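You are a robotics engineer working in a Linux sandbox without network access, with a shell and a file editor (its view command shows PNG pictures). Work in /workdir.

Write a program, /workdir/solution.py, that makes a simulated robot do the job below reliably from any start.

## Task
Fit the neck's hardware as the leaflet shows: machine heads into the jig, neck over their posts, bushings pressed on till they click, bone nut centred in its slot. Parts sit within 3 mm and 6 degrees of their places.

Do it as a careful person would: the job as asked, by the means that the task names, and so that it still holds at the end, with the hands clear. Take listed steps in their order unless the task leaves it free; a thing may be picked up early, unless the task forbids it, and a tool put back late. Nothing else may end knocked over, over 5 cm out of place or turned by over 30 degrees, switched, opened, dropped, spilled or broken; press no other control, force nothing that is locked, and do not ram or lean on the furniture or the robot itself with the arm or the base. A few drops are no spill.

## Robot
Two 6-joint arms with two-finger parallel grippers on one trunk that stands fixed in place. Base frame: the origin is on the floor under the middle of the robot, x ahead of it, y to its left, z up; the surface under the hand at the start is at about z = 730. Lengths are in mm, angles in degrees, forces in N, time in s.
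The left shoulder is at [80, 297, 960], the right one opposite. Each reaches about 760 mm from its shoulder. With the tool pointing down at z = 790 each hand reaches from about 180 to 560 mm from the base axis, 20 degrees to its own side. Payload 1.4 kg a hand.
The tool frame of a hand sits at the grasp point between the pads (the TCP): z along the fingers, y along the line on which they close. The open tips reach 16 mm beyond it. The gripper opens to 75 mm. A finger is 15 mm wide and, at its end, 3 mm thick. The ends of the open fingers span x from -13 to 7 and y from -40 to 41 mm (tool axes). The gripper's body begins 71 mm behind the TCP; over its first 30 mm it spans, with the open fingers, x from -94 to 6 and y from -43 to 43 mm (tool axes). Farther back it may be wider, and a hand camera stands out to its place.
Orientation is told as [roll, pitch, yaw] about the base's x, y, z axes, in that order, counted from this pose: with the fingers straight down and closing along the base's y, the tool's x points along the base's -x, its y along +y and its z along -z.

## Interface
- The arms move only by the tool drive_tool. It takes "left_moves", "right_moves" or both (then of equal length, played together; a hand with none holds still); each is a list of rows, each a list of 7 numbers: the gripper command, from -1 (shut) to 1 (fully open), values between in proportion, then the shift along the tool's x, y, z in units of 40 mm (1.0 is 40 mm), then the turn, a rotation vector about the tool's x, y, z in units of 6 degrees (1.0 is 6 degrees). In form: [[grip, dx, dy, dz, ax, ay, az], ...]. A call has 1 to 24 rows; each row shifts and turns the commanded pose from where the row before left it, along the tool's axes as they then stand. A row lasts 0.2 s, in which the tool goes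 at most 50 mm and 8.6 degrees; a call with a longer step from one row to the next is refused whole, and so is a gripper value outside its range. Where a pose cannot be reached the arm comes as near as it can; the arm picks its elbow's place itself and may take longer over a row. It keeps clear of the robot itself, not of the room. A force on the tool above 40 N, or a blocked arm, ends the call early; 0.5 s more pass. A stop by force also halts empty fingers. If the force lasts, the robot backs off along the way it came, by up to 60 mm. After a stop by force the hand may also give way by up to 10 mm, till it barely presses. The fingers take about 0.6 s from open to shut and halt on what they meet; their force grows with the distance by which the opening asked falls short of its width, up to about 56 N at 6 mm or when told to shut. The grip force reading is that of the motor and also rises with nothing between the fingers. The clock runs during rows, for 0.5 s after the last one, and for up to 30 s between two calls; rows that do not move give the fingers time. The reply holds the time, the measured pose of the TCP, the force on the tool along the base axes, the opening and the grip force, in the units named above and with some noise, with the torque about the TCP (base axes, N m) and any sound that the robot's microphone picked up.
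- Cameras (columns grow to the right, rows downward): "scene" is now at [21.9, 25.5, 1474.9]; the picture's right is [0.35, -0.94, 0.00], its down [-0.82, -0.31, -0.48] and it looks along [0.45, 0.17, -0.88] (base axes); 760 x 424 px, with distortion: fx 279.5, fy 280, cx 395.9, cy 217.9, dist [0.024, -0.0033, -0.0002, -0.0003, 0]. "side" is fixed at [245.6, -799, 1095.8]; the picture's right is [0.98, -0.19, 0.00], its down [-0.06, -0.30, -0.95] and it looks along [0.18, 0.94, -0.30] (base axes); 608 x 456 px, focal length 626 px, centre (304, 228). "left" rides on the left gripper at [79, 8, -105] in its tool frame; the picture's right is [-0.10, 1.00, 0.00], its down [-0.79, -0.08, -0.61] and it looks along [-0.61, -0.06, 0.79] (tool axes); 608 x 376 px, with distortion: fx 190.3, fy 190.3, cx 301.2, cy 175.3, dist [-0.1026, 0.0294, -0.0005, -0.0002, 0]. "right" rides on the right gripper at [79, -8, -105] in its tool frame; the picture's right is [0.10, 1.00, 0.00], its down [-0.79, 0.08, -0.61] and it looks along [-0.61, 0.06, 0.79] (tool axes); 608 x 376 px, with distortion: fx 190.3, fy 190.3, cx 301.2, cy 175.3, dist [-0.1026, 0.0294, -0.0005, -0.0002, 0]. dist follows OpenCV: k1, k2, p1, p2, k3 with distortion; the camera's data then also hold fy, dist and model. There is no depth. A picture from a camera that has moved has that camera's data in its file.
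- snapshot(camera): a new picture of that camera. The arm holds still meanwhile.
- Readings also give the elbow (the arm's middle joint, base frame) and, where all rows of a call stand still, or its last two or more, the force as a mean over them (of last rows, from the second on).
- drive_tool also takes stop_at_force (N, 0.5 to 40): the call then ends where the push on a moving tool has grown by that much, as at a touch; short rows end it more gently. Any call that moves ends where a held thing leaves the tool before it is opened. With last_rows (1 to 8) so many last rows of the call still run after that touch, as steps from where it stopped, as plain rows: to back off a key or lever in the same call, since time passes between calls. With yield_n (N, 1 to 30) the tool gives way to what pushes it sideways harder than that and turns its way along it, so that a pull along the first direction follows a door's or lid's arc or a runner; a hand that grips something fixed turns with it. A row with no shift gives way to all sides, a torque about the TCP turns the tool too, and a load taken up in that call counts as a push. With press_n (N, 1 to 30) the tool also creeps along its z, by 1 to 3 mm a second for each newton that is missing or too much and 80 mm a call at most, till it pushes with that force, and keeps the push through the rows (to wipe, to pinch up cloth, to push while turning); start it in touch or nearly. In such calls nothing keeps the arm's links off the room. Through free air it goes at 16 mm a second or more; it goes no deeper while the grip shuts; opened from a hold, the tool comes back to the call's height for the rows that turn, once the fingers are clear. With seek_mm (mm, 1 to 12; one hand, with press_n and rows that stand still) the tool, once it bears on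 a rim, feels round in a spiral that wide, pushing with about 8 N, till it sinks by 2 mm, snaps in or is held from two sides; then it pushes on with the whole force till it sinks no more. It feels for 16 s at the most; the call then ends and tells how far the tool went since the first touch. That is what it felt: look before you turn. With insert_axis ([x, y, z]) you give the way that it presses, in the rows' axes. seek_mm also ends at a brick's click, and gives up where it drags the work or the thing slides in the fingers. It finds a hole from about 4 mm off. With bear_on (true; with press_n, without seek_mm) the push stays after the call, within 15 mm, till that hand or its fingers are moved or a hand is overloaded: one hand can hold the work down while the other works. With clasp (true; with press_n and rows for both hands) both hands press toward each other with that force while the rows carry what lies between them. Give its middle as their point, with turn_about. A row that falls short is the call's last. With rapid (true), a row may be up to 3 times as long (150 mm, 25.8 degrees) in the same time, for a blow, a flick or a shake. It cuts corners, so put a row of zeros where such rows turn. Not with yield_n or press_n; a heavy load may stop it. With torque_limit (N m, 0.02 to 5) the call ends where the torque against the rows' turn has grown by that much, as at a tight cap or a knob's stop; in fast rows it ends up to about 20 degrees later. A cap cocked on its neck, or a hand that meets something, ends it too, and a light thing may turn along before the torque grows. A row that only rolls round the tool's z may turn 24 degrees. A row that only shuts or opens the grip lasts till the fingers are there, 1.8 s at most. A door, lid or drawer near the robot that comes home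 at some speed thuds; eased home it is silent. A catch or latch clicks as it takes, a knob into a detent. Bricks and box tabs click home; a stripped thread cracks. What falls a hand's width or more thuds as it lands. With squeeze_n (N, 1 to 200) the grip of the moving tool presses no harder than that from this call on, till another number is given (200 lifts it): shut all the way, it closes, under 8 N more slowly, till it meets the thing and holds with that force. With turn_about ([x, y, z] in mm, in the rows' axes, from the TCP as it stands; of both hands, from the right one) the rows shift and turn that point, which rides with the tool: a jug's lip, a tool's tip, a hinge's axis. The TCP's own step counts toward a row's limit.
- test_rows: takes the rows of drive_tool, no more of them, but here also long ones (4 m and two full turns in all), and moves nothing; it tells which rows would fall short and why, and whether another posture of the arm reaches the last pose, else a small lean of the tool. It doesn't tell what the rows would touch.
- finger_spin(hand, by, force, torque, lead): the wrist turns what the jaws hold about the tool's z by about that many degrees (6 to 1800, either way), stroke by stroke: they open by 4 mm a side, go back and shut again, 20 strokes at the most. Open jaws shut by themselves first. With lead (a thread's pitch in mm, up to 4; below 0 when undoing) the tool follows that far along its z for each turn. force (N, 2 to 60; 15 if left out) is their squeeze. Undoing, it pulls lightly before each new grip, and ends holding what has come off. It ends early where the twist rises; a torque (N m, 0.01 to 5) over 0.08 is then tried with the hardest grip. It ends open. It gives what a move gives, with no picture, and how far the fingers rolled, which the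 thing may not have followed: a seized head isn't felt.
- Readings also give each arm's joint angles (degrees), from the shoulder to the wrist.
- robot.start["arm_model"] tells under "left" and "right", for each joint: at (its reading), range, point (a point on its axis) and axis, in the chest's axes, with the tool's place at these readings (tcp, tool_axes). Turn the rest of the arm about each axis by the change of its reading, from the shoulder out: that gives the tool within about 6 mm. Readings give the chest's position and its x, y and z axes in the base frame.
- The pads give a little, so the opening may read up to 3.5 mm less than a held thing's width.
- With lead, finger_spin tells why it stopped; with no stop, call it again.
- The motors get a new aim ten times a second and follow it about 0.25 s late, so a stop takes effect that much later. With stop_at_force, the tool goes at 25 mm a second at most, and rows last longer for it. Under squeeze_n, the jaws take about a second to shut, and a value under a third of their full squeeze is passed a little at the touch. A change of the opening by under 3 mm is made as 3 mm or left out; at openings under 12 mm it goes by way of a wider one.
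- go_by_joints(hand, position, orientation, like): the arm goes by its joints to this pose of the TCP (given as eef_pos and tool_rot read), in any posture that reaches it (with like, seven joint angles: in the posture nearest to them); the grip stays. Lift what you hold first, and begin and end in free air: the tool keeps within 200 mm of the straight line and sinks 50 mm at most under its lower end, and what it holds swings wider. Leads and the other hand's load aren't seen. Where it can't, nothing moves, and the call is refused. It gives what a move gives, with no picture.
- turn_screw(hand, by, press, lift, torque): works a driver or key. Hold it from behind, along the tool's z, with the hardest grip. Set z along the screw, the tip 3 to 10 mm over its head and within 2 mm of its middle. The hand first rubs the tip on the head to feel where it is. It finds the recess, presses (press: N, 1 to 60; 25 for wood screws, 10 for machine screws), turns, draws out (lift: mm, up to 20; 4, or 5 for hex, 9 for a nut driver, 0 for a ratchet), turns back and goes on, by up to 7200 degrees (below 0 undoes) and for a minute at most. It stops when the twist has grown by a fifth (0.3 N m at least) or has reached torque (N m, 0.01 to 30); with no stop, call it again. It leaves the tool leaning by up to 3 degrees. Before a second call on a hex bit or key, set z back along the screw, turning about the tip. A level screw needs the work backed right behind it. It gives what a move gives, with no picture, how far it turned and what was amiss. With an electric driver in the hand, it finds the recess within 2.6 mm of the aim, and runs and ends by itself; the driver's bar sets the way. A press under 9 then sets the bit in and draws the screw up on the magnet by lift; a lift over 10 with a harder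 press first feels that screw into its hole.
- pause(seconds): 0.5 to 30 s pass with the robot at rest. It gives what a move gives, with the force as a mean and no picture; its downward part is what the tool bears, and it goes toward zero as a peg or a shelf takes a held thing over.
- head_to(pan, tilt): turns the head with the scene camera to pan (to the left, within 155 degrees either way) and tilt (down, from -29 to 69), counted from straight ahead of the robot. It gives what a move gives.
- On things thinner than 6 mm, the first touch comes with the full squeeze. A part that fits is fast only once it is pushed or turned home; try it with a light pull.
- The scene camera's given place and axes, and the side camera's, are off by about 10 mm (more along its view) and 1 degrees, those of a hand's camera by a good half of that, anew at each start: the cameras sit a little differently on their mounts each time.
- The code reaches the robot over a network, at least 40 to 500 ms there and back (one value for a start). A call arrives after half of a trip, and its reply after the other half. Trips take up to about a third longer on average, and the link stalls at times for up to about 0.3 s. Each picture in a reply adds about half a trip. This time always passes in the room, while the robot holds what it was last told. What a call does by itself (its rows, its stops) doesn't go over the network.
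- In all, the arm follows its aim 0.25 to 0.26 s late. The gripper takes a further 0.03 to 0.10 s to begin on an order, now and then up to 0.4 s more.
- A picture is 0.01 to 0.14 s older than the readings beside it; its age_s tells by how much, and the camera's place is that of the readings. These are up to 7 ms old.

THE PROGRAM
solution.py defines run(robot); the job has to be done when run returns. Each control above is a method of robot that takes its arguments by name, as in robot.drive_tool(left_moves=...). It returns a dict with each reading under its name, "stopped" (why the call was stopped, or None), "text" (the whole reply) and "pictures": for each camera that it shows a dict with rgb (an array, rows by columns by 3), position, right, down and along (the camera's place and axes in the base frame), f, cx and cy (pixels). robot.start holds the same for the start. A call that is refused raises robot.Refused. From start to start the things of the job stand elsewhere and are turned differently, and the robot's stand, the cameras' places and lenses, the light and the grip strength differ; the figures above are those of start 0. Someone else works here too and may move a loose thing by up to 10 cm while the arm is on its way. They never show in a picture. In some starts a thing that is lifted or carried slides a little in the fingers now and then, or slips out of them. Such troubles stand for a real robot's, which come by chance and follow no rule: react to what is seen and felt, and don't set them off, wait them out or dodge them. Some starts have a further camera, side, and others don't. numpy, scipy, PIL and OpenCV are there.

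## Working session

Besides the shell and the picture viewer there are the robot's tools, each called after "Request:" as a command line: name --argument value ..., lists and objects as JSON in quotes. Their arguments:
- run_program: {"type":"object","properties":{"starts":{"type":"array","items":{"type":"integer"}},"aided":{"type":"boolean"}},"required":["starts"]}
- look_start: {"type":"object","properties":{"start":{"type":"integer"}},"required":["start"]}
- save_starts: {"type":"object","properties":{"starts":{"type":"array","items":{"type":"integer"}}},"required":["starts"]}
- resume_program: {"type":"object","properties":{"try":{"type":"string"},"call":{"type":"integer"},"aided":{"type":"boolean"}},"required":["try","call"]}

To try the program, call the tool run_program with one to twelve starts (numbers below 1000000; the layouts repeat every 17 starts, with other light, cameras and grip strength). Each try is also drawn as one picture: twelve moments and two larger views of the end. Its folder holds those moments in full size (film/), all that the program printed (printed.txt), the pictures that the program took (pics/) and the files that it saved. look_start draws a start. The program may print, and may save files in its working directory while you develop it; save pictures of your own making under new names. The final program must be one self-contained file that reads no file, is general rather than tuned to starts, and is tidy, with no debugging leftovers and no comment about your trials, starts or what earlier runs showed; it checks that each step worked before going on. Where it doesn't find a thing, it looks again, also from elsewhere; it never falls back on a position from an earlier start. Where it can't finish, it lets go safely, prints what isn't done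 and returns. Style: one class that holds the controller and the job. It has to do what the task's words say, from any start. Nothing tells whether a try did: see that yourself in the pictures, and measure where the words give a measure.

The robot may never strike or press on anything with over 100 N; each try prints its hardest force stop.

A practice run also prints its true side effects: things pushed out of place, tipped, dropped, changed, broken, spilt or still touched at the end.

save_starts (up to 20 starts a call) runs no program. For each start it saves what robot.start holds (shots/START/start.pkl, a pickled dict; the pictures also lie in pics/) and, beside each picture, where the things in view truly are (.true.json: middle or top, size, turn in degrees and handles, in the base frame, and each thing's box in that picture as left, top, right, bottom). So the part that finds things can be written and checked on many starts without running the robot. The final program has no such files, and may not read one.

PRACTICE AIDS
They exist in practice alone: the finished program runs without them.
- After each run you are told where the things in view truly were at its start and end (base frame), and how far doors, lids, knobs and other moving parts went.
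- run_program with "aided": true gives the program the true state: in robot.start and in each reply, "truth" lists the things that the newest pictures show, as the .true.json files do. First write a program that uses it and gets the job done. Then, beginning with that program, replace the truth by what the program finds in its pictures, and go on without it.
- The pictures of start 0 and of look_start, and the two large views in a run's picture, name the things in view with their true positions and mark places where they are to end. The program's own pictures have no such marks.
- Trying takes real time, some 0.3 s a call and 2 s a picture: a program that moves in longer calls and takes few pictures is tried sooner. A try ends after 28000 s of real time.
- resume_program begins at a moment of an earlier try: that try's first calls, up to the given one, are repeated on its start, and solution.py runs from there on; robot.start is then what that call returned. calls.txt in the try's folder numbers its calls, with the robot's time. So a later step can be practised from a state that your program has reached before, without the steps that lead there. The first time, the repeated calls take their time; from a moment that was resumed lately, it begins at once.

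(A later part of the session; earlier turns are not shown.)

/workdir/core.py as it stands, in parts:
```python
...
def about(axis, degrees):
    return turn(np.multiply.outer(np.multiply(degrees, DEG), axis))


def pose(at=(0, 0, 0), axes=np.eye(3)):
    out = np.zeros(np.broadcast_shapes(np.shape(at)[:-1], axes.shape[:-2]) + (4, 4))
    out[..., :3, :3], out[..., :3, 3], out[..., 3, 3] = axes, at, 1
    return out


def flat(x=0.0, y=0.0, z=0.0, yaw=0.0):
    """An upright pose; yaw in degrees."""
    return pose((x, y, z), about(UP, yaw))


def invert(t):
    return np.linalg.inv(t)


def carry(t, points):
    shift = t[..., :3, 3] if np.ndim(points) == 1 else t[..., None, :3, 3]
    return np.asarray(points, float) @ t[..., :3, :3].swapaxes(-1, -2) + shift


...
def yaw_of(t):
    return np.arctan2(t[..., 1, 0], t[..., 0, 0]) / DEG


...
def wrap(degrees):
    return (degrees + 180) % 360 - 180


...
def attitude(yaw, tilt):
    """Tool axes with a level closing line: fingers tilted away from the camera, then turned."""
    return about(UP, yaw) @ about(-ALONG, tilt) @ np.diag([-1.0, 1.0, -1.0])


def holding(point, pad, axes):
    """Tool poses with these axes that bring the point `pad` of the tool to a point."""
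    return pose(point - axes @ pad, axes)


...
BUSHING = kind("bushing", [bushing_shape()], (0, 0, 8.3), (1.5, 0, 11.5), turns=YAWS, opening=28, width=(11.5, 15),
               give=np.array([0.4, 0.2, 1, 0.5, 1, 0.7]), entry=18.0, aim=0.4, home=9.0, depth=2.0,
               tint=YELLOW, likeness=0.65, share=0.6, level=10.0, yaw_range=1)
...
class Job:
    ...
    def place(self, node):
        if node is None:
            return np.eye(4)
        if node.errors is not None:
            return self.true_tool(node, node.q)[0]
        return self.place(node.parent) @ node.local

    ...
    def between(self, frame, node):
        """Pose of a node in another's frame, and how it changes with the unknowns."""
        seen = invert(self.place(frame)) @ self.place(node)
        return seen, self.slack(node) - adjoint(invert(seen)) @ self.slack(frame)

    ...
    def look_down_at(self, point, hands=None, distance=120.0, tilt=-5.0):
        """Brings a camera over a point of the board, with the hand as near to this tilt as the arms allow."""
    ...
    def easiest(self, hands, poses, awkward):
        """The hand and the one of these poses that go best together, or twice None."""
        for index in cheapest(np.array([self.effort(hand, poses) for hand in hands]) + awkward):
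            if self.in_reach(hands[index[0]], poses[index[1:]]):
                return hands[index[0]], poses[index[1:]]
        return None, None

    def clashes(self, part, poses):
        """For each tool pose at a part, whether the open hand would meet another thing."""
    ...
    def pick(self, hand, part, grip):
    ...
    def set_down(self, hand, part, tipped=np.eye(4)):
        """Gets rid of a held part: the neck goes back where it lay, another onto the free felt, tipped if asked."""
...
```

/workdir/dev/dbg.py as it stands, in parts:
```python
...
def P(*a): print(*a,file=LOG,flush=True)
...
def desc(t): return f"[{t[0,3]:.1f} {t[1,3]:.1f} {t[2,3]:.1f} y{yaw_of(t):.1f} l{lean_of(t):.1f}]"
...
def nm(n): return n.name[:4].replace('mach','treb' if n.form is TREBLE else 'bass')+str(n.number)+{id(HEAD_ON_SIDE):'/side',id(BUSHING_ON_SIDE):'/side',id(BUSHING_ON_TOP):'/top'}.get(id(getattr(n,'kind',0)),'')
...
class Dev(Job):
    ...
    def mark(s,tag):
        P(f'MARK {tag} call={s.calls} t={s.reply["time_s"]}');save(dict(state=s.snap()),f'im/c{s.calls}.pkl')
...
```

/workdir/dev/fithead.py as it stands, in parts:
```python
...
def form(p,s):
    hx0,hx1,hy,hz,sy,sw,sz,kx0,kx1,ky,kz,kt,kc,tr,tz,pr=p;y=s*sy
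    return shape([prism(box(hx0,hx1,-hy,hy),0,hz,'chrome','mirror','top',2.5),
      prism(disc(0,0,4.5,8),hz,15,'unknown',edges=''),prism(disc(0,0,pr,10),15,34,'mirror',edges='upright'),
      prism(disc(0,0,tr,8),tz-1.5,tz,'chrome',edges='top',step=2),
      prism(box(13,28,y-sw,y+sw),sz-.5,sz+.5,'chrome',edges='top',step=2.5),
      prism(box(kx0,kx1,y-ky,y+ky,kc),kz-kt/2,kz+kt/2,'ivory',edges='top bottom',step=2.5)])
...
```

```bash
cd /workdir && cat src/g_plan.py src/h_job.py
```

```text
    # ---- planning

    def effort(self, hand, poses):
        """How hard each pose is for an arm; infinite out of its reach."""
        cost = np.full(poses.shape[:-2], np.inf)
        near = np.linalg.norm((poses[..., :3, 3] - hand.pivots[0])[..., :2], axis=-1) < 680
        if near.any():
            q, miss = self.solve(hand, poses[near])
            q = q / DEG
            cost[near] = np.where(miss < 0.5, (np.maximum(65 - q[:, 2], 0) / 13) ** 2 + ((q[:, 4] - 90) / 40) ** 2
                                  + (q[:, 5] / 75) ** 2 + ((q[:, 1] - 30) / 50) ** 2, np.inf)
        return cost

    def in_reach(self, hand, *goals):
        """Asks the robot whether a hand can go to these poses, each of them from above."""
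        aim, rows = hand.aim, []
        for stop in (flat(z=height) @ goal for goal in goals for height in (60, 0, 60)):
            stop = self.nominal_tool(hand, self.solve(hand, stop)[0])[0]
            rows.append([hand.grip] + (untwist(invert(aim) @ stop) / spread(40, 6)).tolist())
            aim = stop
        try:
            return "robot's body" not in self.robot.test_rows(**{hand.name + "_moves": rows})["text"]
        except self.robot.Refused:
            return True

    def easiest(self, hands, poses, awkward):
        """The hand and the one of these poses that go best together, or twice None."""
        for index in cheapest(np.array([self.effort(hand, poses) for hand in hands]) + awkward):
            if self.in_reach(hands[index[0]], poses[index[1:]]):
                return hands[index[0]], poses[index[1:]]
        return None, None

    def clashes(self, part, poses):
        """For each tool pose at a part, whether the open hand would meet another thing."""
        gripper, hit = gripper_shape(part.opening, with_camera=True), np.zeros(len(poses), bool)
        for thing in self.things:
            seen = invert(poses) @ self.place(thing)
            if thing is part or thing is part.parent is self.neck or not len(poses):
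                continue
            points = thing.form.points[np.linalg.norm(carry(seen[0], thing.form.points), axis=1) < 170]
            if len(points) and thing is not self.board:
                hit |= (distance(gripper, carry(seen, points[::1 + len(points) // 250])) < 2.5).any(-1)
            if len(points) or thing is self.board:
                hit |= (distance(thing.form, carry(invert(seen), gripper.corners)) < 0.5).any(-1)
        return hit

    def free_spots(self, part, keep_clear, tipped=np.eye(4)):
        """Places on the felt to put a part down at, each with the yaws at which it fits there."""
        cell, half = 3.0, np.array(BOARD_HALF) + 45
        x, y = (np.arange(-size, size, cell) for size in half)
        bare = np.abs(heights(self.obstacles(part) + keep_clear, grid_of(x, y))[0]) < 1
        room = cv2.distanceTransform(bare.astype("u1"), cv2.DIST_L2, 5) * cell
        footprints = carry(flat(yaw=YAWS) @ tipped, part.form.corners)[..., :2]
        for row in np.arange(-330, 331, 45.0):
            spots = grid_of(np.arange(-150, 151, 10.0), np.array([row]))[0]
            cells = ((spots[:, None, None, :2] + footprints + half) / cell + 0.5).astype(int)
            fits = room[cells[..., 1], cells[..., 0]].min(-1) > 14
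            best = np.argmax(fits.sum(1) - np.abs(carry(self.place(self.board), spots)[:, 0] - 380) / 15)
            if fits[best].any():
                yield flat(*spots[best]), fits[best]

    def plan(self, part, base, seat, keep_clear=None):
        """The next carry of a part on its way to a seat on a base: hand, grip, and base and pose to end at.

        With shapes to keep clear, or if it does not stand level, it goes to a free place on the felt."""
        sort, hands = part.kind, self.hands[:1] if part is self.neck else self.hands

        def efforts(frame):
            """By the part's turn at this pose, hand, grip's yaw and grip's tilt."""
            plain = np.array([self.effort(hand, frame @ sort.grips) for hand in hands])
            return np.array([np.roll(plain, -k, 1) for k in range(len(YAWS))])

        start = efforts(self.place(part))[0] / 2 + sort.awkward / 3
        able = np.isfinite(start).any(0)
        able[able] = ~self.clashes(part, self.place(part) @ sort.grips[able])
        start[:, ~able] = np.inf
        final = efforts(self.place(base) @ seat) + sort.awkward
        final[~sort.turns] = np.inf
        aside = keep_clear or part is not self.neck and lean_of(self.between(self.board, part)[0]) > 4
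        targets, costs = [(base, seat)], [start + final + (np.inf if aside else 0)]
        if costs[0].min() > RELAY_COST + 1 and part is not self.neck:
            for spot, fits in self.free_spots(part, keep_clear or []):
                there = efforts(self.place(self.board) @ spot) / 2 + sort.awkward / 3
                onward = np.where(fits, np.minimum((there + final.min(0)).min((1, 2, 3)), 50), np.inf)
                targets.append((self.board, spot))
                costs.append(start + there + onward[:, None, None, None] + RELAY_COST)
        for target, k, h, *g in cheapest(np.array(costs)):
            frame, local = targets[target][0], targets[target][1] @ flat(yaw=YAWS[k])
            grip = sort.grips[tuple(g)]
            begin, end = self.place(part) @ grip, self.place(frame) @ local @ grip
            if not (target and self.clashes(part, end[None])[0]) and self.in_reach(hands[h], begin, end):
                return hands[h], grip, frame, local
        part.opening = min(sort.opening, sort.width[1] + 5)   # it may be hemmed in
        raise RuntimeError("no way to carry a %s" % part.name)

    # ---- carrying parts

    def other(self, hand):
        return self.hands[hand is self.hands[0]]

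    def make_way(self, hand):
        if self.other(hand) is not self.watcher:
            self.park(self.other(hand))

    def see(self, hand, part, base=None):
        """Looks for a part with a hand's camera, and with the other's if that one watches."""
        view = self.look(hand)
        if self.watcher:
            self.look(self.watcher)
        if base is not None and base.name == HEAD.name:
            self.track(view, base, play=0.5)
        if part is self.neck or part is self.jig:
            return True
        if part.parent is hand and part.kind is not HEAD:   # the fingers hide too much to doubt the grip
            if part.kind is BUSHING:
                self.track(view, part, play=3.0)
            return True
        return self.track(view, part) or self.track(view, part, play=9.0)

    def expect(self, hand, part):
        if not (self.see(hand, part) or part.faint):
            part.found = False
            raise RuntimeError("a %s is not where it was" % part.name)

    def holds(self, hand, part):
        return part.kind.width[0] < self.opening(hand) < part.kind.width[1]

    def watch_held(self, hand, part, shift, base=None):
        self.loosen(part, shift)
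        if not (self.holds(hand, part) and self.see(hand, part, base)):
            raise RuntimeError("a %s is not in the fingers as it should be" % part.name)

    def reach_for(self, hand, thing, grip, pad, opening, depth):
        """Brings the open fingers round a thing, looking again on the way."""
        self.make_way(hand)
        hand.grip = opening / 37.5 - 1
        self.travel(hand, flat(z=55) @ self.place(thing) @ grip)
        self.expect(hand, thing)
        if thing.name == HEAD.name:
            self.find_lean(hand, thing)
        allowance = 0.0
        for _ in range(4):
            self.move(hand, self.over(hand, self.place(thing) @ grip, 18), step=12.0)
            self.expect(hand, thing)
            goal = self.place(thing) @ grip
            if self.solve(hand, goal)[1] > 1:
                break
            self.trim(hand, goal, pad, 0.7)
            for _ in range(2):
                self.lower(hand, flat(z=allowance) @ goal, pad)
                too_low = gap(goal, self.place(hand))[2]
                if too_low > -depth:
                    break
            if abs(too_low) < depth:
                return
            allowance += np.clip(0.6 * too_low, -1, 2)
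        raise RuntimeError("the fingers do not get round a %s" % thing.name)

    def pick(self, hand, part, grip):
        sort = part.kind
        self.reach_for(hand, part, grip, sort.pad, part.opening, sort.depth)
        base, part.seat, part.faint = part.parent, None, False
        self.attach(part, hand)
        hand.lead[LOAD] += sort.weight
        hand.lead_cover[LOAD, LOAD] += (0.1 * sort.weight) ** 2
        self.set_fingers(hand, 0)
        if not self.holds(hand, part):
            part.found = False
            self.release(hand, part, base)
            raise RuntimeError("the fingers did not close on a %s" % part.name)
        if part is not self.neck:
            self.square_up(part)
        self.loosen(part, 0.6)
        self.rise(hand, 20)
        self.watch_held(hand, part, 0.2)

    def release(self, hand, part, base):
        self.attach(part, base)
        hand.lead[LOAD] -= part.kind.weight
        self.set_fingers(hand, part.opening)
        self.rise(hand, 25)

    def lay(self, hand, part, spot):
        """Puts a held part down at a place on the board."""
        def goal(height):
            return self.place(self.board) @ flat(z=height) @ spot @ invert(part.local)

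        self.travel(hand, goal(25))
        self.loosen(part, 0.3)
        self.see(hand, part)
        self.move(hand, self.over(hand, goal(0), 8), step=8.0)
        self.lower(hand, goal(-1), part.local[:3, 3], 3.0, False)
        self.release(hand, part, self.board)
        self.suppose(part, self.board, flat(*(part.local - spot)[:2, 3]) @ spot, spread(0.2, 0.1))
        self.loosen(part, 1.5)

    def put(self, hand, part, base, seat):
        """Lowers a held part into a seat, trying a little aside where it does not go in, and lets go."""
        sort = part.kind

        def goal(height, aside=(0, 0)):
            shift = flat(yaw=yaw_of(self.pinch(part))) @ flat(*aside)
            return self.place(base) @ seat @ flat(*shift[:2, 3], height) @ invert(part.local)

        self.travel(hand, goal(sort.entry + 25))
        self.watch_held(hand, part, 0.3, base)
        for aside in (ASIDES[:6, ::-1] * 0.6 if part is self.nut else ASIDES) * sort.aim:
            q, miss = self.solve(hand, goal(sort.entry))
            if miss > 1 or q[2] < WORKING_ELBOW:
                break
            self.move(hand, self.over(hand, goal(sort.entry, aside), 7), step=6.0)
            for _ in range(3):
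                self.watch_held(hand, part, 0.1, base)
                if self.trim(hand, goal(sort.entry, aside), part.local[:3, 3], sort.aim) < sort.recheck:
                    break
            self.lower(hand, goal(sort.entry - 3, aside), part.local[:3, 3], sort.entry - 3 + sort.overrun, False)
            self.loosen(self.jig, 0.3)
            x, y, z = (invert(seat) @ self.between(base, part)[0])[:3, 3]
            if z < sort.home and np.hypot(x, y) < 4 and self.holds(hand, part):
                return self.release(hand, part, base)
            self.rise(hand, 15)
            self.loosen(part, 0.5)
        raise RuntimeError("a %s does not go into its place" % part.name)

    def sits(self, part, seat):
        off = np.abs(untwist(invert(seat) @ part.local))
        return (off < spread(2.2, 1.0 if part is self.neck else 5.0)).all()

    def nut_is_centred(self, hand):
        """Finds by its ends where the nut stands along its slot."""
        def tried(x):
            self.suppose(self.nut, self.neck, flat(x) @ NUT_SEAT, SEATED[NUT.name])
            return self.match(view, [self.nut])

        if abs(self.nut.local[1, 3] - NUT_SLOT[1]) > 2.5:
            return False
        view, self.nut.form = self.look(hand), NUT_IN_SLOT
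        result = tried(max(range(-8, 9, 2), key=lambda x: tried(x).share[0]))
        self.nut.form, self.nut.found = NUT.forms[0], result.share[0] > 0.6
        if self.nut.found:
            self.learn(*result.lesson)
        return self.nut.found and abs(self.nut.local[0, 3]) < NUT_PLAY

    def carry_on(self, part, base, seat, keep_clear=None):
        """One carry of a part toward a seat. Tells whether the part sits there now."""
        hand, grip, frame, local = self.plan(part, base, seat, keep_clear)
        if part is self.neck:
            self.watcher = self.other(hand)
        self.pick(hand, part, grip)
        if frame is self.board:
            self.lay(hand, part, local)
            return False
        self.put(hand, part, base, local)
        if part.kind is not BUSHING:
            self.doubt(part, spread(0.7, 0.2 if part is self.neck else 1.5))
            self.expect(hand, part)
            if not (self.nut_is_centred(hand) if part is self.nut else self.sits(part, seat)):
                return False
        part.seat = seat
        self.suppose(part, base, local, SEATED[part.name])
        return True

    # ---- mishaps

    def set_down(self, hand, part, tipped=np.eye(4)):
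        """Gets rid of a held part: the neck goes back where it lay, another onto the free felt, tipped if asked."""
        spots = np.array([self.neck_rest] if part is self.neck else
                         [spot @ flat(yaw=yaw) @ tipped for spot, fits in self.free_spots(part, [], tipped)
                          for yaw in YAWS[fits]])
        goals = self.place(self.board) @ spots @ invert(part.local)
        ways = np.linalg.norm(gap(goals, self.place(hand)) / spread(300, 120), axis=1)
        index = next((i for i, in cheapest(self.effort(hand, goals) + ways, len(goals))
                      if not self.clashes(part, goals[i:i + 1])[0] and self.in_reach(hand, goals[i])), None)
        if index is not None:
            return self.lay(hand, part, spots[index])
        spot = pose(spots[ways.argmin(), :3, 3], self.between(self.board, part)[0][:3, :3])
        self.lay(hand, part, flat(z=spot[2, 3] - carry(spot, part.form.corners)[:, 2].min()) @ spot)
        part.found = False

    def stand_up(self, part):
        """Tips a fallen part toward upright by tilting the hand, or first takes it to where there is room for that."""
        poses = self.place(part) @ part.kind.tipping
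        hand, goal = self.easiest(self.hands, poses, np.where(self.clashes(part, poses), np.inf, 0))
        if hand is None:
            self.carry_on(part, self.board, flat())
        else:
            grip = invert(self.place(part)) @ goal
            tipped = pose(axes=about(grip[:3, 1], -part.kind.tip * np.sign(grip[2, 0])))
            self.pick(hand, part, grip)
            self.set_down(hand, part, flat(z=-carry(tipped, part.form.corners)[:, 2].min()) @ tipped)
        part.found = False

    def empty_hands(self):
        self.watcher = None
        for part in self.parts:
            hand = part.parent
            if hand.errors is not None and self.opening(hand) > part.kind.width[0]:
                self.set_down(hand, part)
            elif hand.errors is not None:
                part.found = False
                self.release(hand, part, self.board)

    def persist(self, step):
        """Repeats a step till it tells that it is done. Clears up after mishaps and finds what they lost."""
        trouble = "it does not stay in its place"
        for _ in range(TRIES):
            try:
                self.empty_hands()
                self.find_lost()
                toppled = [part for part in self.parts if part.kind.tip]
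                if toppled:
                    self.stand_up(toppled[0])
                elif step():
                    return
            except RuntimeError as error:
                trouble = error
        raise RuntimeError(trouble)

    # ---- the job

    def survey(self):
        for hand in self.hands:
            self.calibrate_camera(hand, self.view(hand.camera, self.robot.start["pictures"][hand.name]))
        for hand in self.hands:
            self.take_aim(hand)
        self.persist(lambda: True)

    def draw_jig_near(self):
        """Pulls the jig by a pocket as far as its far pockets need to come into reach."""
        far = carry(self.place(self.jig), [(POST_ROW, y, 0) for y in (-POST_PITCH, 0, POST_PITCH)])
        reach = np.min([np.linalg.norm((far - hand.pivots[0])[:, :2], axis=1) for hand in self.hands], 0).max()
        way = min(reach - EASY_REACH, MOST_PULL + (self.jig.local - self.jig_rest)[0, 3])
        if way < 12:
            return True
        swept = [(self.jig.form, self.jig.local @ flat(x=-share * way)) for share in (0.5, 1.0, 1.2)]
        for head in self.heads:
            if heights(swept, carry(self.between(self.board, head)[0], head.form.corners))[0].max() > 0:
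                seat = next(seat for form, seat in HEAD_SEATS if form is head.form)
                return self.carry_on(head, self.jig, seat, keep_clear=swept)
        hand, goal = self.easiest(self.hands, self.place(self.jig) @ JIG_GRIPS, 0.0)
        if hand is None:
            raise RuntimeError("the jig is out of reach")
        self.reach_for(hand, self.jig, invert(self.place(self.jig)) @ goal, FINGER_CORNER, POST_PITCH, 2.0)
        self.set_fingers(hand, 0)
        start, pull = self.place(hand), 0.0
        try:
            while self.opening(hand) > 20 and pull < way + 50 and gap(start, self.place(hand))[0] < way - 4:
                pull += way - gap(start, self.place(hand))[0]
                self.follow(hand, self.line(hand, hand.q, flat(-pull, 0, -2) @ start, 6.0), False)
        finally:
            moved = gap(self.place(hand), start)
            self.jig.local = flat(*moved[:2]) @ self.jig.local @ flat(yaw=moved[0] / 530 / DEG)
            self.doubt(self.jig, LYING * [3, 3, 0, 0, 0, 1.5])
            self.command(hand, [self.lead(hand, hand.q)] * 2)
            self.set_fingers(hand, POST_PITCH)
            self.rise(hand, 40)
        self.look(hand)
        return False

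    def fit_head(self):
        """One step toward filling the jig's next empty pocket. Tells whether a head sits in it."""
        loose = [head for head in self.heads if head.seat is None]
        form, seat = next((form, seat) for form, seat in HEAD_SEATS
                          if all(head.seat is not seat for head in self.heads))
        fitting = [head for head in loose if head.form is form]
        if not fitting:
            for head in loose:
                head.found = False
            raise RuntimeError("the machine heads are not three of each hand")

        def order(head):
            seen = self.between(self.jig, head)[0]
            return abs(seen[0, 3]) > 50, abs(wrap(yaw_of(seen) - yaw_of(seat)))   # first any that lies on the jig

        return self.carry_on(min(fitting, key=order), self.jig, seat)

    def fit_heads(self):
        while any(head.seat is None for head in self.heads):
            self.persist(self.fit_head)

    def fit_neck(self):
        """Checks the heads from above with the right hand, which stays to watch the neck go over their posts."""
        view = self.look_down_at(carry(self.between(self.board, self.jig)[0], (-20, -30, 40)), self.hands[1:], 130.0)
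        if view is not None and abs(self.between(self.jig, self.neck)[0][0, 3]) > 80:
            for head in self.heads:
                head.found = self.track(view, head)
                if not (head.found and self.sits(head, head.seat)):
                    head.seat = None
        if any(head.seat is None for head in self.heads):
            self.fit_heads()
            return False
        return self.carry_on(self.neck, self.jig, NECK_SEAT)

    def press(self, bushing):
        """Presses a bushing's flange with the corners of both fingers, one on each side of the post."""
        def goal(axes):
            return holding(carry(self.place(bushing), (0, 0, 10)), FINGER_CORNER, axes)

        hand, first = self.easiest(self.hands, goal(LEVEL_GRIPS), np.where(TILTS > 5, (TILTS - 12) / 12, np.inf) ** 2)
        if hand is None:
            raise RuntimeError("a bushing is out of reach")
        axes = first[:3, :3]
        self.make_way(hand)
        hand.grip = PRESS_OPENING / 37.5 - 1
        self.travel(hand, flat(z=35) @ first)
        seen = self.match(self.look(hand), [bushing])
        if bushing.presses and seen.length[0] > 6 and seen.share[0] < 0.4:
            bushing.seat, bushing.found, bushing.presses = None, False, 0
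            raise RuntimeError("a bushing is not on its post")
        self.move(hand, self.over(hand, goal(axes), 16), step=12.0)
        self.look(hand)
        self.trim(hand, goal(axes), FINGER_CORNER, 0.6)
        self.lower(hand, goal(axes), FINGER_CORNER, 3.0, False)
        if gap(self.place(hand), goal(axes))[2] < 7.5:
            self.push(hand, FINGER_CORNER, min(FIRST_PRESS + 3 * bushing.presses, HARDEST_PRESS))
        bushing.presses += 1
        self.loosen(self.jig, 0.5)
        self.rise(hand, 22)

    def fit_bushing(self, head):
        """One step toward a pressed bushing on a head's post. Tells whether it has clicked."""
        bushing = next((part for part in self.bushings if part.parent is head and part.seat is not None), None)
        if bushing is None:
            bushing = min((part for part in self.bushings if part.seat is None),
                          key=lambda part: np.linalg.norm(self.between(head, part)[0][:3, 3]))
            self.click_heard = False
            if not self.carry_on(bushing, head, BUSHING_SEAT):
                return False
        if not (self.click_heard or bushing.clicked):
            self.press(bushing)
        bushing.clicked |= self.click_heard
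        return bushing.clicked

    def work(self):
        if self.jig_rest is None:
            self.survey()
        if all(head.seat is None for head in self.heads):
            self.persist(self.draw_jig_near)
        self.fit_heads()
        if self.neck.seat is None:
            self.persist(self.fit_neck)
            for head in self.heads:
                self.doubt(head, SEATED[HEAD.name])
        for head in sorted(self.heads, key=lambda head: -head.local[0, 3]):
            self.persist(lambda: self.fit_bushing(head))
        if self.nut.seat is None:
            self.persist(lambda: self.carry_on(self.nut, self.neck, NUT_SEAT))

    def finish(self):
        """Lets go of everything, takes the hands away, and prints what is not done."""
        for step in (self.empty_hands, self.empty_hands, *(lambda hand=hand: self.park(hand) for hand in self.hands)):
            try:
                step()
            except RuntimeError as trouble:
                print("While clearing away:", trouble)
        for part in self.parts:
            if part.seat is None or part.kind is BUSHING and not part.clicked:
                print("Not done: a %s is not fitted." % part.name)


def run(robot):
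    job = Job(robot)
    try:
        job.work()
    except RuntimeError as trouble:
        print("Giving up:", trouble)
    job.finish()
```

```bash
cd /workdir && ls dev runs | head -300 | tr '\n' ' '; echo; cat mk.py dev/dbg.py dev/r1.py dev/y2.py dev/drop.py dev/ov.py dev/sum.sh
```

```text
dev: bush.py collect.py dbg.py drop.py edgestat.py elbows.py errs.py fithead.py fitshape.py leans.py leanset.py n1.py nuts.py nuts2.py nuts3.py nuts4.py nuts5.py nuts6.py off.py onpost.py ov.py puts.py r1.py second.py shares.py sum.sh when.py x1.py x2.py x3.py x4.py x5.py x6.py y1.py y2.py y3.py zoom.py  runs: 002_start1 003_start0 004_start0 004_start5 005_start0 006_start0 006_start1 006_start2 006_start4 006_start9 007_start0 007_start5 008_start0 009_start0 009_start5 010_start0 010_start5 011_start0 012_start0 013_start0 014_start0 015_start0 016_start8 017_start0 017_start11 017_start3 017_start8 018_start0 018_start16 018_start8 019_start5 020_start5 020_start9 021_start5 021_start9 022_start9 023_start9 024_start9 025_start0 025_start1 025_start13 025_start3 025_start7 025_start8 026_start19 026_start21 026_start22 026_start23 026_start25 026_start26 026_start27 026_start28 026_start29 026_start31 026_start32 026_start33 027_start34 027_start35 027_start36 027_start37 027_start38 027_start39 027_start40 027_start41 027_start42 027_start43 027_start44 027_start45 028_start46 028_start47 028_start48 028_start49 028_start50 028_start51 028_start52 028_start53 028_start54 028_start55 028_start58 028_start59 029_start60 029_start61 029_start62 029_start63 029_start64 029_start65 029_start66 029_start67 029_start68 029_start69 029_start70 029_start71 030_start58 031_start35 032_start47 033_start72 033_start73 033_start74 033_start75 033_start76 033_start77 033_start78 033_start79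 033_start80 033_start81 033_start82 033_start83 034_start106 034_start72 034_start84 034_start85 034_start86 034_start87 034_start88 034_start89 034_start90 034_start91 034_start92 034_start93 035_start0 035_start1 035_start10 035_start11 035_start12 035_start13 035_start2 035_start5 035_start6 035_start9 036_start100 036_start101 036_start102 036_start103 036_start104 036_start105 036_start94 036_start95 036_start96 036_start97 036_start98 036_start99 037_start100 037_start101 038_start13 039_start9 040_start0 
import sys,glob
def source(dev):
    s=''.join(open(f).read() for f in sorted(glob.glob('/workdir/src/*.py')))
    if dev:
        a='        result.lesson = sense'
        s=s.replace(a,"        result.surprise = np.sqrt(found[:count] @ stiff[:count, :count] @ found[:count]);result.pixels, result.hits = pixels, hits\n"+a)
        s+='\n\n'+open('/workdir/dev/dbg.py').read()
    return s
if __name__=='__main__':
    open('/workdir/solution.py','w').write(source(True)+'\n'+open(sys.argv[1]).read() if len(sys.argv)>1 else source(False))
    open('/workdir/core.py','w').write(source(False))
import pickle,time,os,traceback
np.set_printoptions(suppress=True,linewidth=220,precision=2)
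LOG=open('log.txt','w')
def P(*a): print(*a,file=LOG,flush=True)
def six(v): return np.r_[v[:3],v[3:]/DEG].round(2)
def desc(t): return f"[{t[0,3]:.1f} {t[1,3]:.1f} {t[2,3]:.1f} y{yaw_of(t):.1f} l{lean_of(t):.1f}]"
def tdesc(t): return f"[{t[0,3]:.1f} {t[1,3]:.1f} {t[2,3]:.1f} y{wrap(yaw_of(t)+180):.0f} t{np.arcsin(t[2,0]*-1)/DEG:.0f}]"
CONST={k:globals()[k] for k in('HEAD','BUSHING','NUT','NECK','TREBLE','BASS')}
CONST.update({'S%d'%i:s for i,(f,s) in enumerate(HEAD_SEATS)})
CONST.update(NS=NUT_IN_SLOT,BF=BUSHING.forms[0],NF=NUT.forms[0],KF=NECK.forms[0],JF=jig_shape(),OF=board_shape())
CONST.update(HS=HEAD_ON_SIDE,BS=BUSHING_ON_SIDE,BT=BUSHING_ON_TOP,BSF=BUSHING_ON_SIDE.forms[0],BTF=BUSHING_ON_TOP.forms[0],**{'HS%d'%i:f for i,f in enumerate(HEAD_ON_SIDE.forms)})
class Pk(pickle.Pickler):
    def persistent_id(s,o):
        if isinstance(o,(SimpleNamespace,np.ndarray)):
            for k,v in CONST.items():
                if v is o: return k
class Up(pickle.Unpickler):
    def persistent_load(s,k): return CONST[k]
def save(o,f): Pk(open(f,'wb')).dump(o)
def load(f):
    d=Up(open(f,'rb')).load()
    for n in d['state']['nodes']:
        if not hasattr(n,'faint'): n.faint=False
        if hasattr(n,'kind') and not hasattr(n,'opening'): n.opening=n.kind.opening
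    return d
def nm(n): return n.name[:4].replace('mach','treb' if n.form is TREBLE else 'bass')+str(n.number)+{id(HEAD_ON_SIDE):'/side',id(BUSHING_ON_SIDE):'/side',id(BUSHING_ON_TOP):'/top'}.get(id(getattr(n,'kind',0)),'')
class Counted:
    def __init__(s,robot,job): s._r,s._j=robot,job;s.start=robot.start;s.Refused=robot.Refused
    def __getattr__(s,k):
        def f(**a):
            s._j.calls+=1;t=time.time();r=getattr(s._r,k)(**a);s._j.spent[k]=s._j.spent.get(k,0)+np.array([1,time.time()-t])
            if r.get('truth') and k=='snapshot': s._j.truth=r['truth']
            return r
        return f
class Dev(Job):
    def __init__(s,robot):
        s.n=0;s.truth=robot.start.get('truth');s.calls=0;s.spent={};s.setup(robot);super().__init__(s.robot);s.jig.form=CONST['JF'];s.board.form=CONST['OF']
    def setup(s,robot): s.t0=time.process_time();os.makedirs('im',exist_ok=True);s.cur=None;s.robot=Counted(robot,s)
    def snap(s): return dict({k:v for k,v in vars(s).items() if k not in('robot','cur','t0','trouble')},reply=dict(s.reply,pictures=None,truth=None))
    def flush(s):
        if s.cur is not None: cv2.imwrite(f'im/{s.cur.n:03d}.jpg',s.cur.draw[...,::-1],[1,88])
    def view(s,camera,lens=None):
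        s.flush();v=super().view(camera,lens);v.n=s.n;s.n+=1;v.draw=cv2.resize(v.lens['rgb'],None,fx=2,fy=2,interpolation=cv2.INTER_CUBIC);s.cur=v
        P(f'VIEW {v.n} {camera.name} t={s.reply["time_s"]} call={s.calls} cpu={time.process_time()-s.t0:.0f}',tdesc(s.place(camera.parent)))
        save(dict(lens=v.lens,cam=camera.number,state=s.snap()),f'im/{v.n:03d}.pkl')
        return v
    def match(s,view,nodes,*a,**k):
        r=super().match(view,nodes,*a,**k)
        if r.lesson is not None:
            s.last=r.pixels,r.hits
            P('    match',*[nm(n) for n in nodes],r.share.round(2),r.length.round(0),'surp %.1f'%r.surprise,six(r.lesson[2][:6]))
        else: P('    match',*[nm(n) for n in nodes],'unseen')
        s.lessons=getattr(view,'lessons',[])+[r];view.lessons=s.lessons
        return r
    def learn(s,*a):
        for r in getattr(s.cur,'lessons',[]):
            if r.lesson is not None and r.lesson[0] is a[0]:
                for u,h in zip(r.pixels,r.hits): cv2.circle(s.cur.draw,(int((u[0]*2+.5)*8),int((u[1]*2+.5)*8)),7,(255,0,0) if h>.5 else (0,0,255),-1,cv2.LINE_AA,3)
        s.lessons=None;super().learn(*a)
    def snap(s): return dict({k:v for k,v in vars(s).items() if k not in('robot','cur','t0','trouble','lessons','last')},reply=dict(s.reply,pictures=None,truth=None))
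    def take(s,reply):
        super().take(reply)
        x=[l for l in reply['text'].split('\n') if l and not l.startswith(('left_','right_','time_s','chest','head pan','left joints','right joints','stops so far'))]
        if x or reply['stopped']: P('   !!',reply['stopped'],x)
    def versus(s,p):
        if not s.truth: return ''
        key={'machine head':'machine','bushing':'bushing','nut':'nut','neck':'neck','jig':'jig'}[p.name]
        mid={'machine':[16,2 if p.form is TREBLE else -2,18.5],'bushing':[0,0,5],'nut':[0,0,5],'neck':[0,240.2,12.5],'jig':[0,249.2,19]}[key]
        c=carry(s.place(p),mid);b=[t for t in s.truth if 'board' in t['name']]
        if b: s.bc=b[0]['centre'][:2]
        if hasattr(s,'bc'): c=carry(flat(*s.bc,739)@invert(s.place(s.board)),c)
        T=sorted([t for t in s.truth if key in t['name']],key=lambda t:np.linalg.norm(t['centre']-c))
        return f"err {(c-T[0]['centre']).round(1)} true {T[0]['name'][:4]} {T[0]['centre']} y{T[0]['yaw']} l{T[0]['tilt']}" if T else 'not shown'
    def track(s,view,*things,**k):
        r=super().track(view,*things,**k)
        if len(things)==1 and things[0] is not s.board: P('     ',nm(things[0]),r,desc(s.between(s.board,things[0])[0]),s.versus(things[0]))
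        elif s.neck.parent in s.hands or s.watcher: P('      neck',desc(s.between(s.jig,s.neck)[0]),s.versus(s.neck))
        return r
    def choose(s,view,part,*a,**k):
        r=super().choose(view,part,*a,**k);P('   choose',nm(part),r,desc(part.local),s.versus(part) if r else '');return r
    def follow(s,hand,path,*a,**k):
        super().follow(hand,path,*a,**k);P('    moved',len(path),'short',((path[-1]-hand.q)/DEG).round(2),gap(s.true_tool(hand,path[-1])[0],s.place(hand))[:3].round(1),'F',s.reply[hand.name+'_contact_force'])
    def command(s,hand,path,rapid=False):
        q=hand.q;r=super().command(hand,path,rapid)
        if len(path)==3: print(*((path[0]-path[1])/DEG).round(2)[3:],*((hand.q-q)/DEG).round(2)[3:],*(q/DEG).round()[3:],hand.name,file=open('kicks.txt','a'))
        return r
    def trim(s,hand,goal,point,tol):
        c=s.calls;r=super().trim(hand,goal,point,tol);ch=s.steer(hand,goal,point)*[0,0,0,1,1,1]
        P(f'    trim {r:.1f} ->',(s.point_jacobian(hand,point)[:2]@ch).round(2),'yaw %.2f'%(ch[5]/DEG),s.calls-c,'kicks',(hand.kick[:,3:]/DEG).ravel().round(1));return r
    def plan(s,part,base,seat,*a,**k):
        t=time.process_time();r=super().plan(part,base,seat,*a,**k)
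        P('PLAN',nm(part),desc(s.place(part)),r[0].name,'from',tdesc(s.place(part)@r[1]),'to',nm(r[2]),tdesc(s.place(r[2])@r[3]@r[1]),'cpu %.1f'%(time.process_time()-t));return r
    def mark(s,tag):
        P(f'MARK {tag} call={s.calls} t={s.reply["time_s"]}');save(dict(state=s.snap()),f'im/c{s.calls}.pkl')
    def carry_on(s,part,base,seat,*a,**k):
        s.mark('carry');r=super().carry_on(part,base,seat,*a,**k);P('CARRIED',nm(part),r);return r
    def logged(s,f):
        try: return f()
        except RuntimeError as e:
            P('TROUBLE',e,'call',s.calls,'view',s.n-1);s.mark('trouble');s.troubles=getattr(s,'troubles',0)+1
            if s.troubles>=globals().get('MAXTROUBLE',99): raise KeyError('too much trouble: %s'%e)
            raise
    def persist(s,step): super().persist(lambda:s.logged(step))
    def find_lost(s): s.logged(super().find_lost)
    def empty_hands(s): s.logged(super().empty_hands)
    def draw_jig_near(s):
        s.mark('draw');r=super().draw_jig_near();P('DRAWN',r,desc(s.jig.local),s.versus(s.jig));return r
    def nut_is_centred(s,hand):
        a=s.nut.local[:3,3].round(1);r=super().nut_is_centred(hand);T=s.truth or [];true=np.nan
        b=[t['centre'][:2] for t in T if 'bushing' in t['name']]
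        if len(b)==6:
            n,k=([t['centre'][:2] for t in T if key in t['name']][0] for key in('nut','neck'))
            m=np.mean(b,0);w=np.array(k)-m;w/=np.linalg.norm(w);true=(np.array(n)-m)@[w[1],-w[0]]
        P('GAUGE',r,a,s.nut.local[:3,3].round(1),'true %.1f'%true);return r
    def set_down(s,hand,part,*a): P('SETDOWN',nm(part),tdesc(s.place(hand)));super().set_down(hand,part,*a);P('   set down',tdesc(s.place(hand)))
    def stand_up(s,part): s.mark('stand');P('STANDUP',nm(part),desc(part.local),s.versus(part));super().stand_up(part)
    def survey(s):
        super().survey()
        for p in s.things[1:]: P('FOUND',nm(p),desc(p.local),s.versus(p))
    def search(s,parts,near=None):
        s.searches=getattr(s,'searches',0)+1
        if s.searches>globals().get('MAXSEARCH',3): raise KeyError('too many searches')
        P('SEARCH',near);super().search(parts,near)
    def press(s,b):
        s.mark('press');r=super().press(b);P('PRESSED',nm(b),s.versus(b));return r
    def push(s,hand,point,force):
        a=s.place(hand);super().push(hand,point,force);P('   push',force,(hand.q/DEG).round(),tdesc(a),'moved',six(gap(s.place(hand)@pose(point),a@pose(point))),'click',s.click_heard)
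    def release(s,hand,part,base):
        P('   release',nm(part),'on',nm(base),desc(s.between(base,part)[0]),'w',s.opening(hand));super().release(hand,part,base)
    def set_fingers(s,hand,o):
        super().set_fingers(hand,o);P('    fingers',o,'->',s.opening(hand))
    def attach(s,node,parent):
        super().attach(node,parent)
        if parent is not None and parent.errors is not None: P('   in hand',nm(node),carry(node.local,carry(node.kind.grips[0,0],node.kind.pad))-node.kind.pad)
def run(robot):
    if 'RESUME' in globals():
        j=Dev.__new__(Dev);vars(j).update(load('/workdir/runs/'+RESUME)['state']);j.setup(robot);j.spent={}
    else: j=Dev(robot)
    try: script(j)
    except (KeyError,RuntimeError) as e: P('GAVE UP',traceback.format_exc()[-900:]);print('gave up',e)
    except Exception: P('CRASH',traceback.format_exc());print(traceback.format_exc()[-300:])
    j.flush();j.mark('end');P('cpu',time.process_time()-j.t0,j.spent)
import glob
CAND={546.0:'035_start0/im/c270.pkl',416.6:'035_start9/im/c213.pkl',364.0:'035_start13/im/c189.pkl',451.3:'035_start11/im/c242.pkl'}
MAXSEARCH=8
MAXTROUBLE=5
_run=run
def run(robot):
    global RESUME
    RESUME=CAND[min(CAND,key=lambda t:abs(t-robot.start['time_s']))];_run(robot)
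def script(j):
    j.troubles=j.searches=0
    j.persist(j.fit_head);P('FINISHED')
MAXSEARCH=6
MAXTROUBLE=6
def script(j):
    j.work();j.finish();P('FINISHED')
MAXSEARCH=30
MAXTROUBLE=30
DROP={'machine head':0.3,'bushing':0.45,'nut':0.9}
class Dev(Dev):
    drop=None
    def travel(s,hand,goal):
        held=[p for p in s.parts if p.parent is hand and p is not s.neck]
        rng=np.random.RandomState(int(s.reply['time_s']*10)+s.calls)
        if held and rng.rand()<DROP[held[0].name] and not getattr(held[0],'dropped',0) and not getattr(s,'clearing',0): s.drop=held[0],rng.rand()
        super().travel(hand,goal)
    def empty_hands(s):
        s.clearing=1
        try: super().empty_hands()
        finally: s.clearing=0
    def command(s,hand,path,rapid=False):
        if not s.drop: return super().command(hand,path,rapid)
        (part,u),s.drop=s.drop,None
        rows=[];aims=[]
        for goal in s.nominal_tool(hand,np.clip(path,*hand.limits.T))[0]:
            r=s.rows_to(hand,goal,hand.aim);rows+=r;hand.aim=goal
        k=int(min(4+u*(len(rows)-10),21));rows=rows[:k+2]
        for r in rows[k:]: r[0]=(s.opening(hand)+14)/37.5-1
        s.take(s.robot.drive_tool(**{hand.name+'_moves':rows}));s.set_fingers(hand,0);s.take_aim(hand)
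        part.dropped=1;s.fell=part
        P('DROPPED',nm(part),'row',k,desc(s.between(s.board,part)[0]))
        raise RuntimeError('dropped')
    def look_down_at(s,*a,**k):
        v=super().look_down_at(*a,**k)
        if getattr(s,'fell',None) is not None and v is not None:
            p,s.fell=s.fell,None;s.stations=0
            P('LANDED',nm(p),'view',v.n,s.versus(p))
        s.stations=getattr(s,'stations',-99)+1
        if s.stations>7 and any(not p.found for p in s.parts): raise KeyError('not found in 7 stations')
        return v
    def search(s,parts,near=None):
        s.stations=0 if near is not None else -99;super().search(parts,near)
def script(j):
    j.work();j.finish();P('FINISHED')
exec(open('/workdir/dev/off.py').read())
def truth_at(j,key,xy):
    T=min([t for t in j.truth if key in t['name']],key=lambda t:np.linalg.norm(t['centre'][:2]-np.array(xy)))
    return T,carry(invert(flat(*j.bc,739)),T['centre'])
def crop(j,v,part,r,size=(60,48),k=6,text=''):
    p=carry(j.between(v.camera,part)[0],part.form.points.mean(0));u=project(v.lens,p)
    im=cv2.resize(cv2.getRectSubPix(np.ascontiguousarray(v.lens['rgb'][...,::-1]),size,tuple(map(float,u))),None,fx=k,fy=k,interpolation=cv2.INTER_CUBIC)
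    if r is not None and r.lesson is not None:
        for q,h in zip(r.pixels,r.hits):
            w=(q-u+(np.array(size)-1)/2+.5)*k;cv2.circle(im,(int(w[0]),int(w[1])),2,(0,0,255) if h>.5 else (255,0,0),-1)
    cv2.putText(im,text,(3,12),0,.45,(0,255,255));return im
def sheet(ims,cols,f='/workdir/v/a.png'):
    while len(ims)%cols: ims.append(ims[0]*0)
    cv2.imwrite(f,np.vstack([np.hstack(ims[i:i+cols]) for i in range(0,len(ims),cols)]))
def big(j,v): j.track(v,*[t for t in(j.board,j.jig,j.neck) if t.found])
for d in "$@"; do echo "== $(basename $d): $(grep -cE '^PLAN' $d/log.txt) carries, $(grep -c '^   push' $d/log.txt) pushes; $(grep GAUGE $d/log.txt | sed -E 's/GAUGE (True|False) \[[^]]*\] \[ *([-0-9.]+).*true/\1 \2 true/' | tr '\n' ';')"; grep -E "^TROUBLE|GAVE UP|CRASH|left the tool|passed its limit" $d/log.txt | cut -c1-110; grep -q FINISHED $d/log.txt || echo NOT FINISHED; done
```

```bash
cd /workdir && grep -n "MARK" runs/037_start101/log.txt | sed -n 1,40p; grep -n -A3 "LANDED bush" runs/035_start*/log.txt | cut -c1-220 | head -60; cat dev/off.py
```

```text
127:MARK draw call=20 t=60.1
129:MARK carry call=20 t=60.1
171:MARK carry call=43 t=111.2
215:MARK carry call=68 t=159.9
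256:MARK carry call=90 t=205.1
298:MARK carry call=112 t=251.1
361:MARK carry call=140 t=315.6
402:MARK carry call=170 t=372.0
481:MARK carry call=201 t=439.6
545:MARK carry call=233 t=499.8
595:MARK press call=257 t=560.2
609:MARK carry call=265 t=577.0
650:MARK press call=286 t=622.3
664:MARK carry call=295 t=640.5
706:MARK press call=318 t=689.8
720:MARK carry call=328 t=709.3
768:MARK press call=357 t=765.6
782:MARK carry call=368 t=786.0
830:MARK press call=394 t=838.7
844:MARK carry call=407 t=863.5
885:MARK press call=428 t=908.5
899:MARK carry call=438 t=928.6
929:MARK carry call=458 t=980.4
989:MARK end call=494 t=1058.6
runs/035_start1/log.txt:884:LANDED bush20 view 111 err [-46.8 -53.4  82.9] true bras [425.0, 65.0, 744.0] y79.0 l0
runs/035_start1/log.txt-885-    match bush20 [1.] [37.] surp 0.2 [-0.15 -0.35 -0.02  0.    0.    0.  ]
runs/035_start1/log.txt-886-    match bush20 [1.] [37.] surp 0.2 [-0.15 -0.35 -0.02  0.    0.    0.  ]
runs/035_start1/log.txt-887-   choose bush20 True [-68.6 -85.4 -0.0 y0.0 l0.0] err [ 0.4 -0.4 -0. ] true bras [425.0, 65.0, 744.0] y79.0 l0
--
runs/035_start1/log.txt:1048:LANDED bush19 view 131 err [-13.1 -54.1  72.1] true bras [452.0, 172.0, 752.0] y90.0 l0
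runs/035_start1/log.txt-1049-    match bush19 [1.] [34.] surp 0.1 [ 0.16  0.3  -0.01 -0.01  0.02 -0.  ]
runs/035_start1/log.txt-1050-    match bush19 [1.] [34.] surp 0.1 [ 0.16  0.3  -0.01 -0.01  0.02 -0.  ]
runs/035_start1/log.txt-1051-   choose bush19 True [-12.0 14.1 -0.0 y-0.0 l0.0] err [-0.   0.1 -0. ] true bras [482.0, 164.0, 744.0] y89.0 l0
--
runs/035_start1/log.txt:1616:LANDED bush15 view 200 err [-28.4 -67.8  81.6] true bras [405.0, 101.0, 744.0] y74.0 l0
runs/035_start1/log.txt-1617-    match bush15 [1.] [42.] surp 0.2 [ 0.01 -0.43 -0.02  0.01 -0.    0.  ]
runs/035_start1/log.txt-1618-    match bush15 [1.] [42.] surp 0.2 [ 0.01 -0.43 -0.02  0.01 -0.    0.  ]
runs/035_start1/log.txt-1619-   choose bush15 True [-89.5 -48.8 -0.0 y0.0 l0.0] err [-0.5  0.2 -0. ] true bras [405.0, 101.0, 744.0] y74.0 l0
--
runs/035_start10/log.txt:690:LANDED bush18 view 84 err [ 39.5 -74.3  82.6] true bras [474.0, 54.0, 744.0] y82.0 l0
runs/035_start10/log.txt-691-    match bush18 [1.] [32.] surp 0.7 [ 0.35  1.65  0.02 -0.   -0.01 -0.  ]
runs/035_start10/log.txt-692-    match bush18 [1.] [32.] surp 0.7 [ 0.35  1.65  0.02 -0.   -0.01 -0.  ]
runs/035_start10/log.txt-693-   choose bush18 True [30.2 -95.9 0.0 y-0.0 l0.0] err [0.2 0.1 0. ] true bras [474.0, 54.0, 744.0] y82.0 l0
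--
runs/035_start10/log.txt:837:LANDED bush16 view 102 err [ 33.  -27.9  72.7] true bras [402.0, 172.0, 752.0] y90.0 l0
runs/035_start10/log.txt-838-    match bush16 [0.17] [41.] surp 0.8 [-1.18  1.53 -0.02 -0.02 -0.01  0.  ]
runs/035_start10/log.txt-839-   choose bush16 False [-43.7 -14.9 8.0 y0.0 l0.0] 
runs/035_start10/log.txt-840-    match bush16 [0.2] [39.] surp 0.7 [-1.66 -0.47 -0.01  0.01 -0.02  0.  ]
--
runs/035_start12/log.txt:700:LANDED bush15 view 88 err [ 32.4 -72.1  80.5] true bras [418.0, 227.0, 744.0] y84.0 l0
runs/035_start12/log.txt-701-    match bush15 [1.] [41.] surp 0.0 [-0.02 -0.04 -0.01 -0.   -0.01 -0.  ]
runs/035_start12/log.txt-702-    match bush15 [1.] [41.] surp 0.0 [-0.02 -0.04 -0.01 -0.   -0.01 -0.  ]
runs/035_start12/log.txt-703-   choose bush15 True [24.3 -23.5 -0.0 y-0.0 l0.0] err [ 0.3 -0.5 -0. ] true bras [418.0, 227.0, 744.0] y84.0 l0
--
runs/035_start12/log.txt:792:LANDED bush16 view 99 err [-48.4  12.2  46.8] true bras [511.0, -30.0, 778.0] y66.0 l0
runs/035_start12/log.txt-793-    match bush16 [0.96] [38.] surp 0.2 [ 0.4   0.06  0.01 -0.01  0.    0.  ]
runs/035_start12/log.txt-794-    match bush16 [0.96] [38.] surp 0.2 [ 0.4   0.06  0.01 -0.01  0.    0.  ]
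runs/035_start12/log.txt-795-   choose bush16 True [24.9 -224.7 0.0 y0.0 l0.0] err [-0.1 -0.7  0. ] true bras [419.0, 26.0, 744.0] y156.0 l0
--
runs/035_start2/log.txt:705:LANDED bush16 view 86 err [-26.2 -21.5  43.5] true bras [595.0, -58.0, 778.0] y75.0 l0
runs/035_start2/log.txt-706-    moved 5 short [ 0.03  0.15 -0.15  0.24  0.11  0.25] [-0.5 -0.1 -0.7] F [0.0, -0.6, 0.2]
runs/035_start2/log.txt-707-VIEW 87 right t=649.3 call=348 cpu=120 [512.0 -121.4 853.7 y15 t20]
runs/035_start2/log.txt-708-    match boar5 jig6 neck7 [1.   0.82 0.81] [207. 648. 723.] surp 1.5 [ 0.67 -1.22 -0.04 -0.04 -0.08 -0.08]
--
runs/035_start5/log.txt:589:LANDED bush18 view 73 err [-76.9  50.6  43.3] true bras [561.0, -105.0, 778.0] y61.0 l0
runs/035_start5/log.txt-590-    match bush18 [1.] [34.] surp 0.6 [ 1.04  1.13  0.01 -0.   -0.    0.  ]
runs/035_start5/log.txt-591-    match bush18 [1.] [34.] surp 0.6 [ 1.04  1.13  0.01 -0.   -0.    0.  ]
runs/035_start5/log.txt-592-   choose bush18 True [4.4 -93.4 0.0 y-0.0 l0.0] err [ 0.4 -0.4  0. ] true bras [448.0, 7.0, 744.0] y81.0 l0
--
runs/035_start5/log.txt:736:LANDED bush16 view 91 err [-43.1   0.1  45.5] true bras [561.0, -106.0, 778.0] y61.0 l0
runs/035_start5/log.txt-737-    match bush16 [0.73] [33.] surp 0.8 [ 1.29  1.51  0.03 -0.01  0.   -0.  ]
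runs/035_start5/log.txt-738-    match bush16 [0.73] [33.] surp 0.8 [ 1.29  1.51  0.03 -0.01  0.   -0.  ]
runs/035_start5/log.txt-739-   choose bush16 True [44.7 -148.0 0.0 y-0.0 l0.0] err [-1.3 -3.   0. ] true bras [490.0, -45.0, 744.0] y-28.0 l180
--
runs/035_start6/log.txt:679:LANDED bush17 view 84 err [-22.2  66.5  46.9] true bras [561.0, -180.0, 778.0] y64.0 l0
runs/035_start6/log.txt-680-    moved 3 short [-0.04  0.2  -0.33  0.17 -0.06  0.05] [ 0.6  0.1 -0.1] F [1.4, 0.1, 0.2]
runs/035_start6/log.txt-681-VIEW 85 right t=580.3 call=296 cpu=110 [493.3 -161.1 857.9 y15 t10]
runs/035_start6/log.txt-682-    match boar5 jig6 neck7 [1.   0.89 0.84] [215. 618. 731.] surp 1.2 [-0.88  0.44 -0.25 -0.02 -0.04  0.1 ]
import sys,pickle,json,glob,os
os.makedirs('/tmp/off',exist_ok=True)
sys.path.insert(0,'/workdir');import mk;src=mk.source(True)
os.chdir('/tmp/off');exec(src)
class Fake:
    class Refused(Exception): pass
    def __init__(s,start): s.start=start
def from_start(k):
    st=pickle.load(open(f'/workdir/shots/{k}/start.pkl','rb'));j=Dev(Fake(st));j.truth=json.load(open(f'/workdir/shots/{k}/pics/000_scene.true.json'))['things'];return j
def from_view(f):
    d=load('/workdir/runs/'+f);j=Dev.__new__(Dev);vars(j).update(d['state']);j.setup(Fake({}))
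    if 'lens' not in d: return j,None
    v=j.view(j.nodes[d['cam']],d['lens']);return j,v
```

```bash
cd /workdir && cat > dev/t1.py <<'E'
RESUME='037_start101/im/c233.pkl'
MAXSEARCH=30
MAXTROUBLE=30
def collect(j,b,tag):
    at=j.between(j.board,b)[0][:3,3].copy();b.found=False
    for dist,tilt in((120,-5),(85,10),(60,10),(60,25),(35,20)):
        v=j.look_down_at(at,distance=dist,tilt=tilt)
        T=min([t for t in j.truth if 'bushing' in t['name']],key=lambda t:np.linalg.norm(t['centre'][:2]-carry(j.place(j.board),at)[:2]))
        P('COLLECT',tag,nm(b),v.n,dist,tilt,T)
def script(j):
    j.troubles=j.searches=0;j.watcher=None
    order=sorted(j.bushings,key=lambda b:b.local[0,3])
    for b,yaw,tip in zip(order,(0,45,-45,90),(65,65,65,65)):
        poses=j.place(b)@holding(BUSHING.hold,np.array([0,0,13.]),attitude(np.arange(24)*15.,40))
        cost=np.where(j.clashes(b,poses),np.inf,0)+(wrap(yaw_of(poses)+180-yaw)/10)**2
        hand,goal=j.easiest(j.hands,poses,cost)
        grip=invert(j.place(b))@goal
        tipped=pose(axes=about(grip[:3,1],-tip*np.sign(grip[2,0])))
        j.pick(hand,b,grip)
        j.set_down(hand,b,flat(z=-carry(tipped,b.form.corners)[:,2].min())@tipped)
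        P('TOPPLED',nm(b),desc(b.local))
        collect(j,b,'side')
        j.mark('toppled')
    P('FINISHED')
E
python mk.py dev/t1.py
```

```text
(no output)
```

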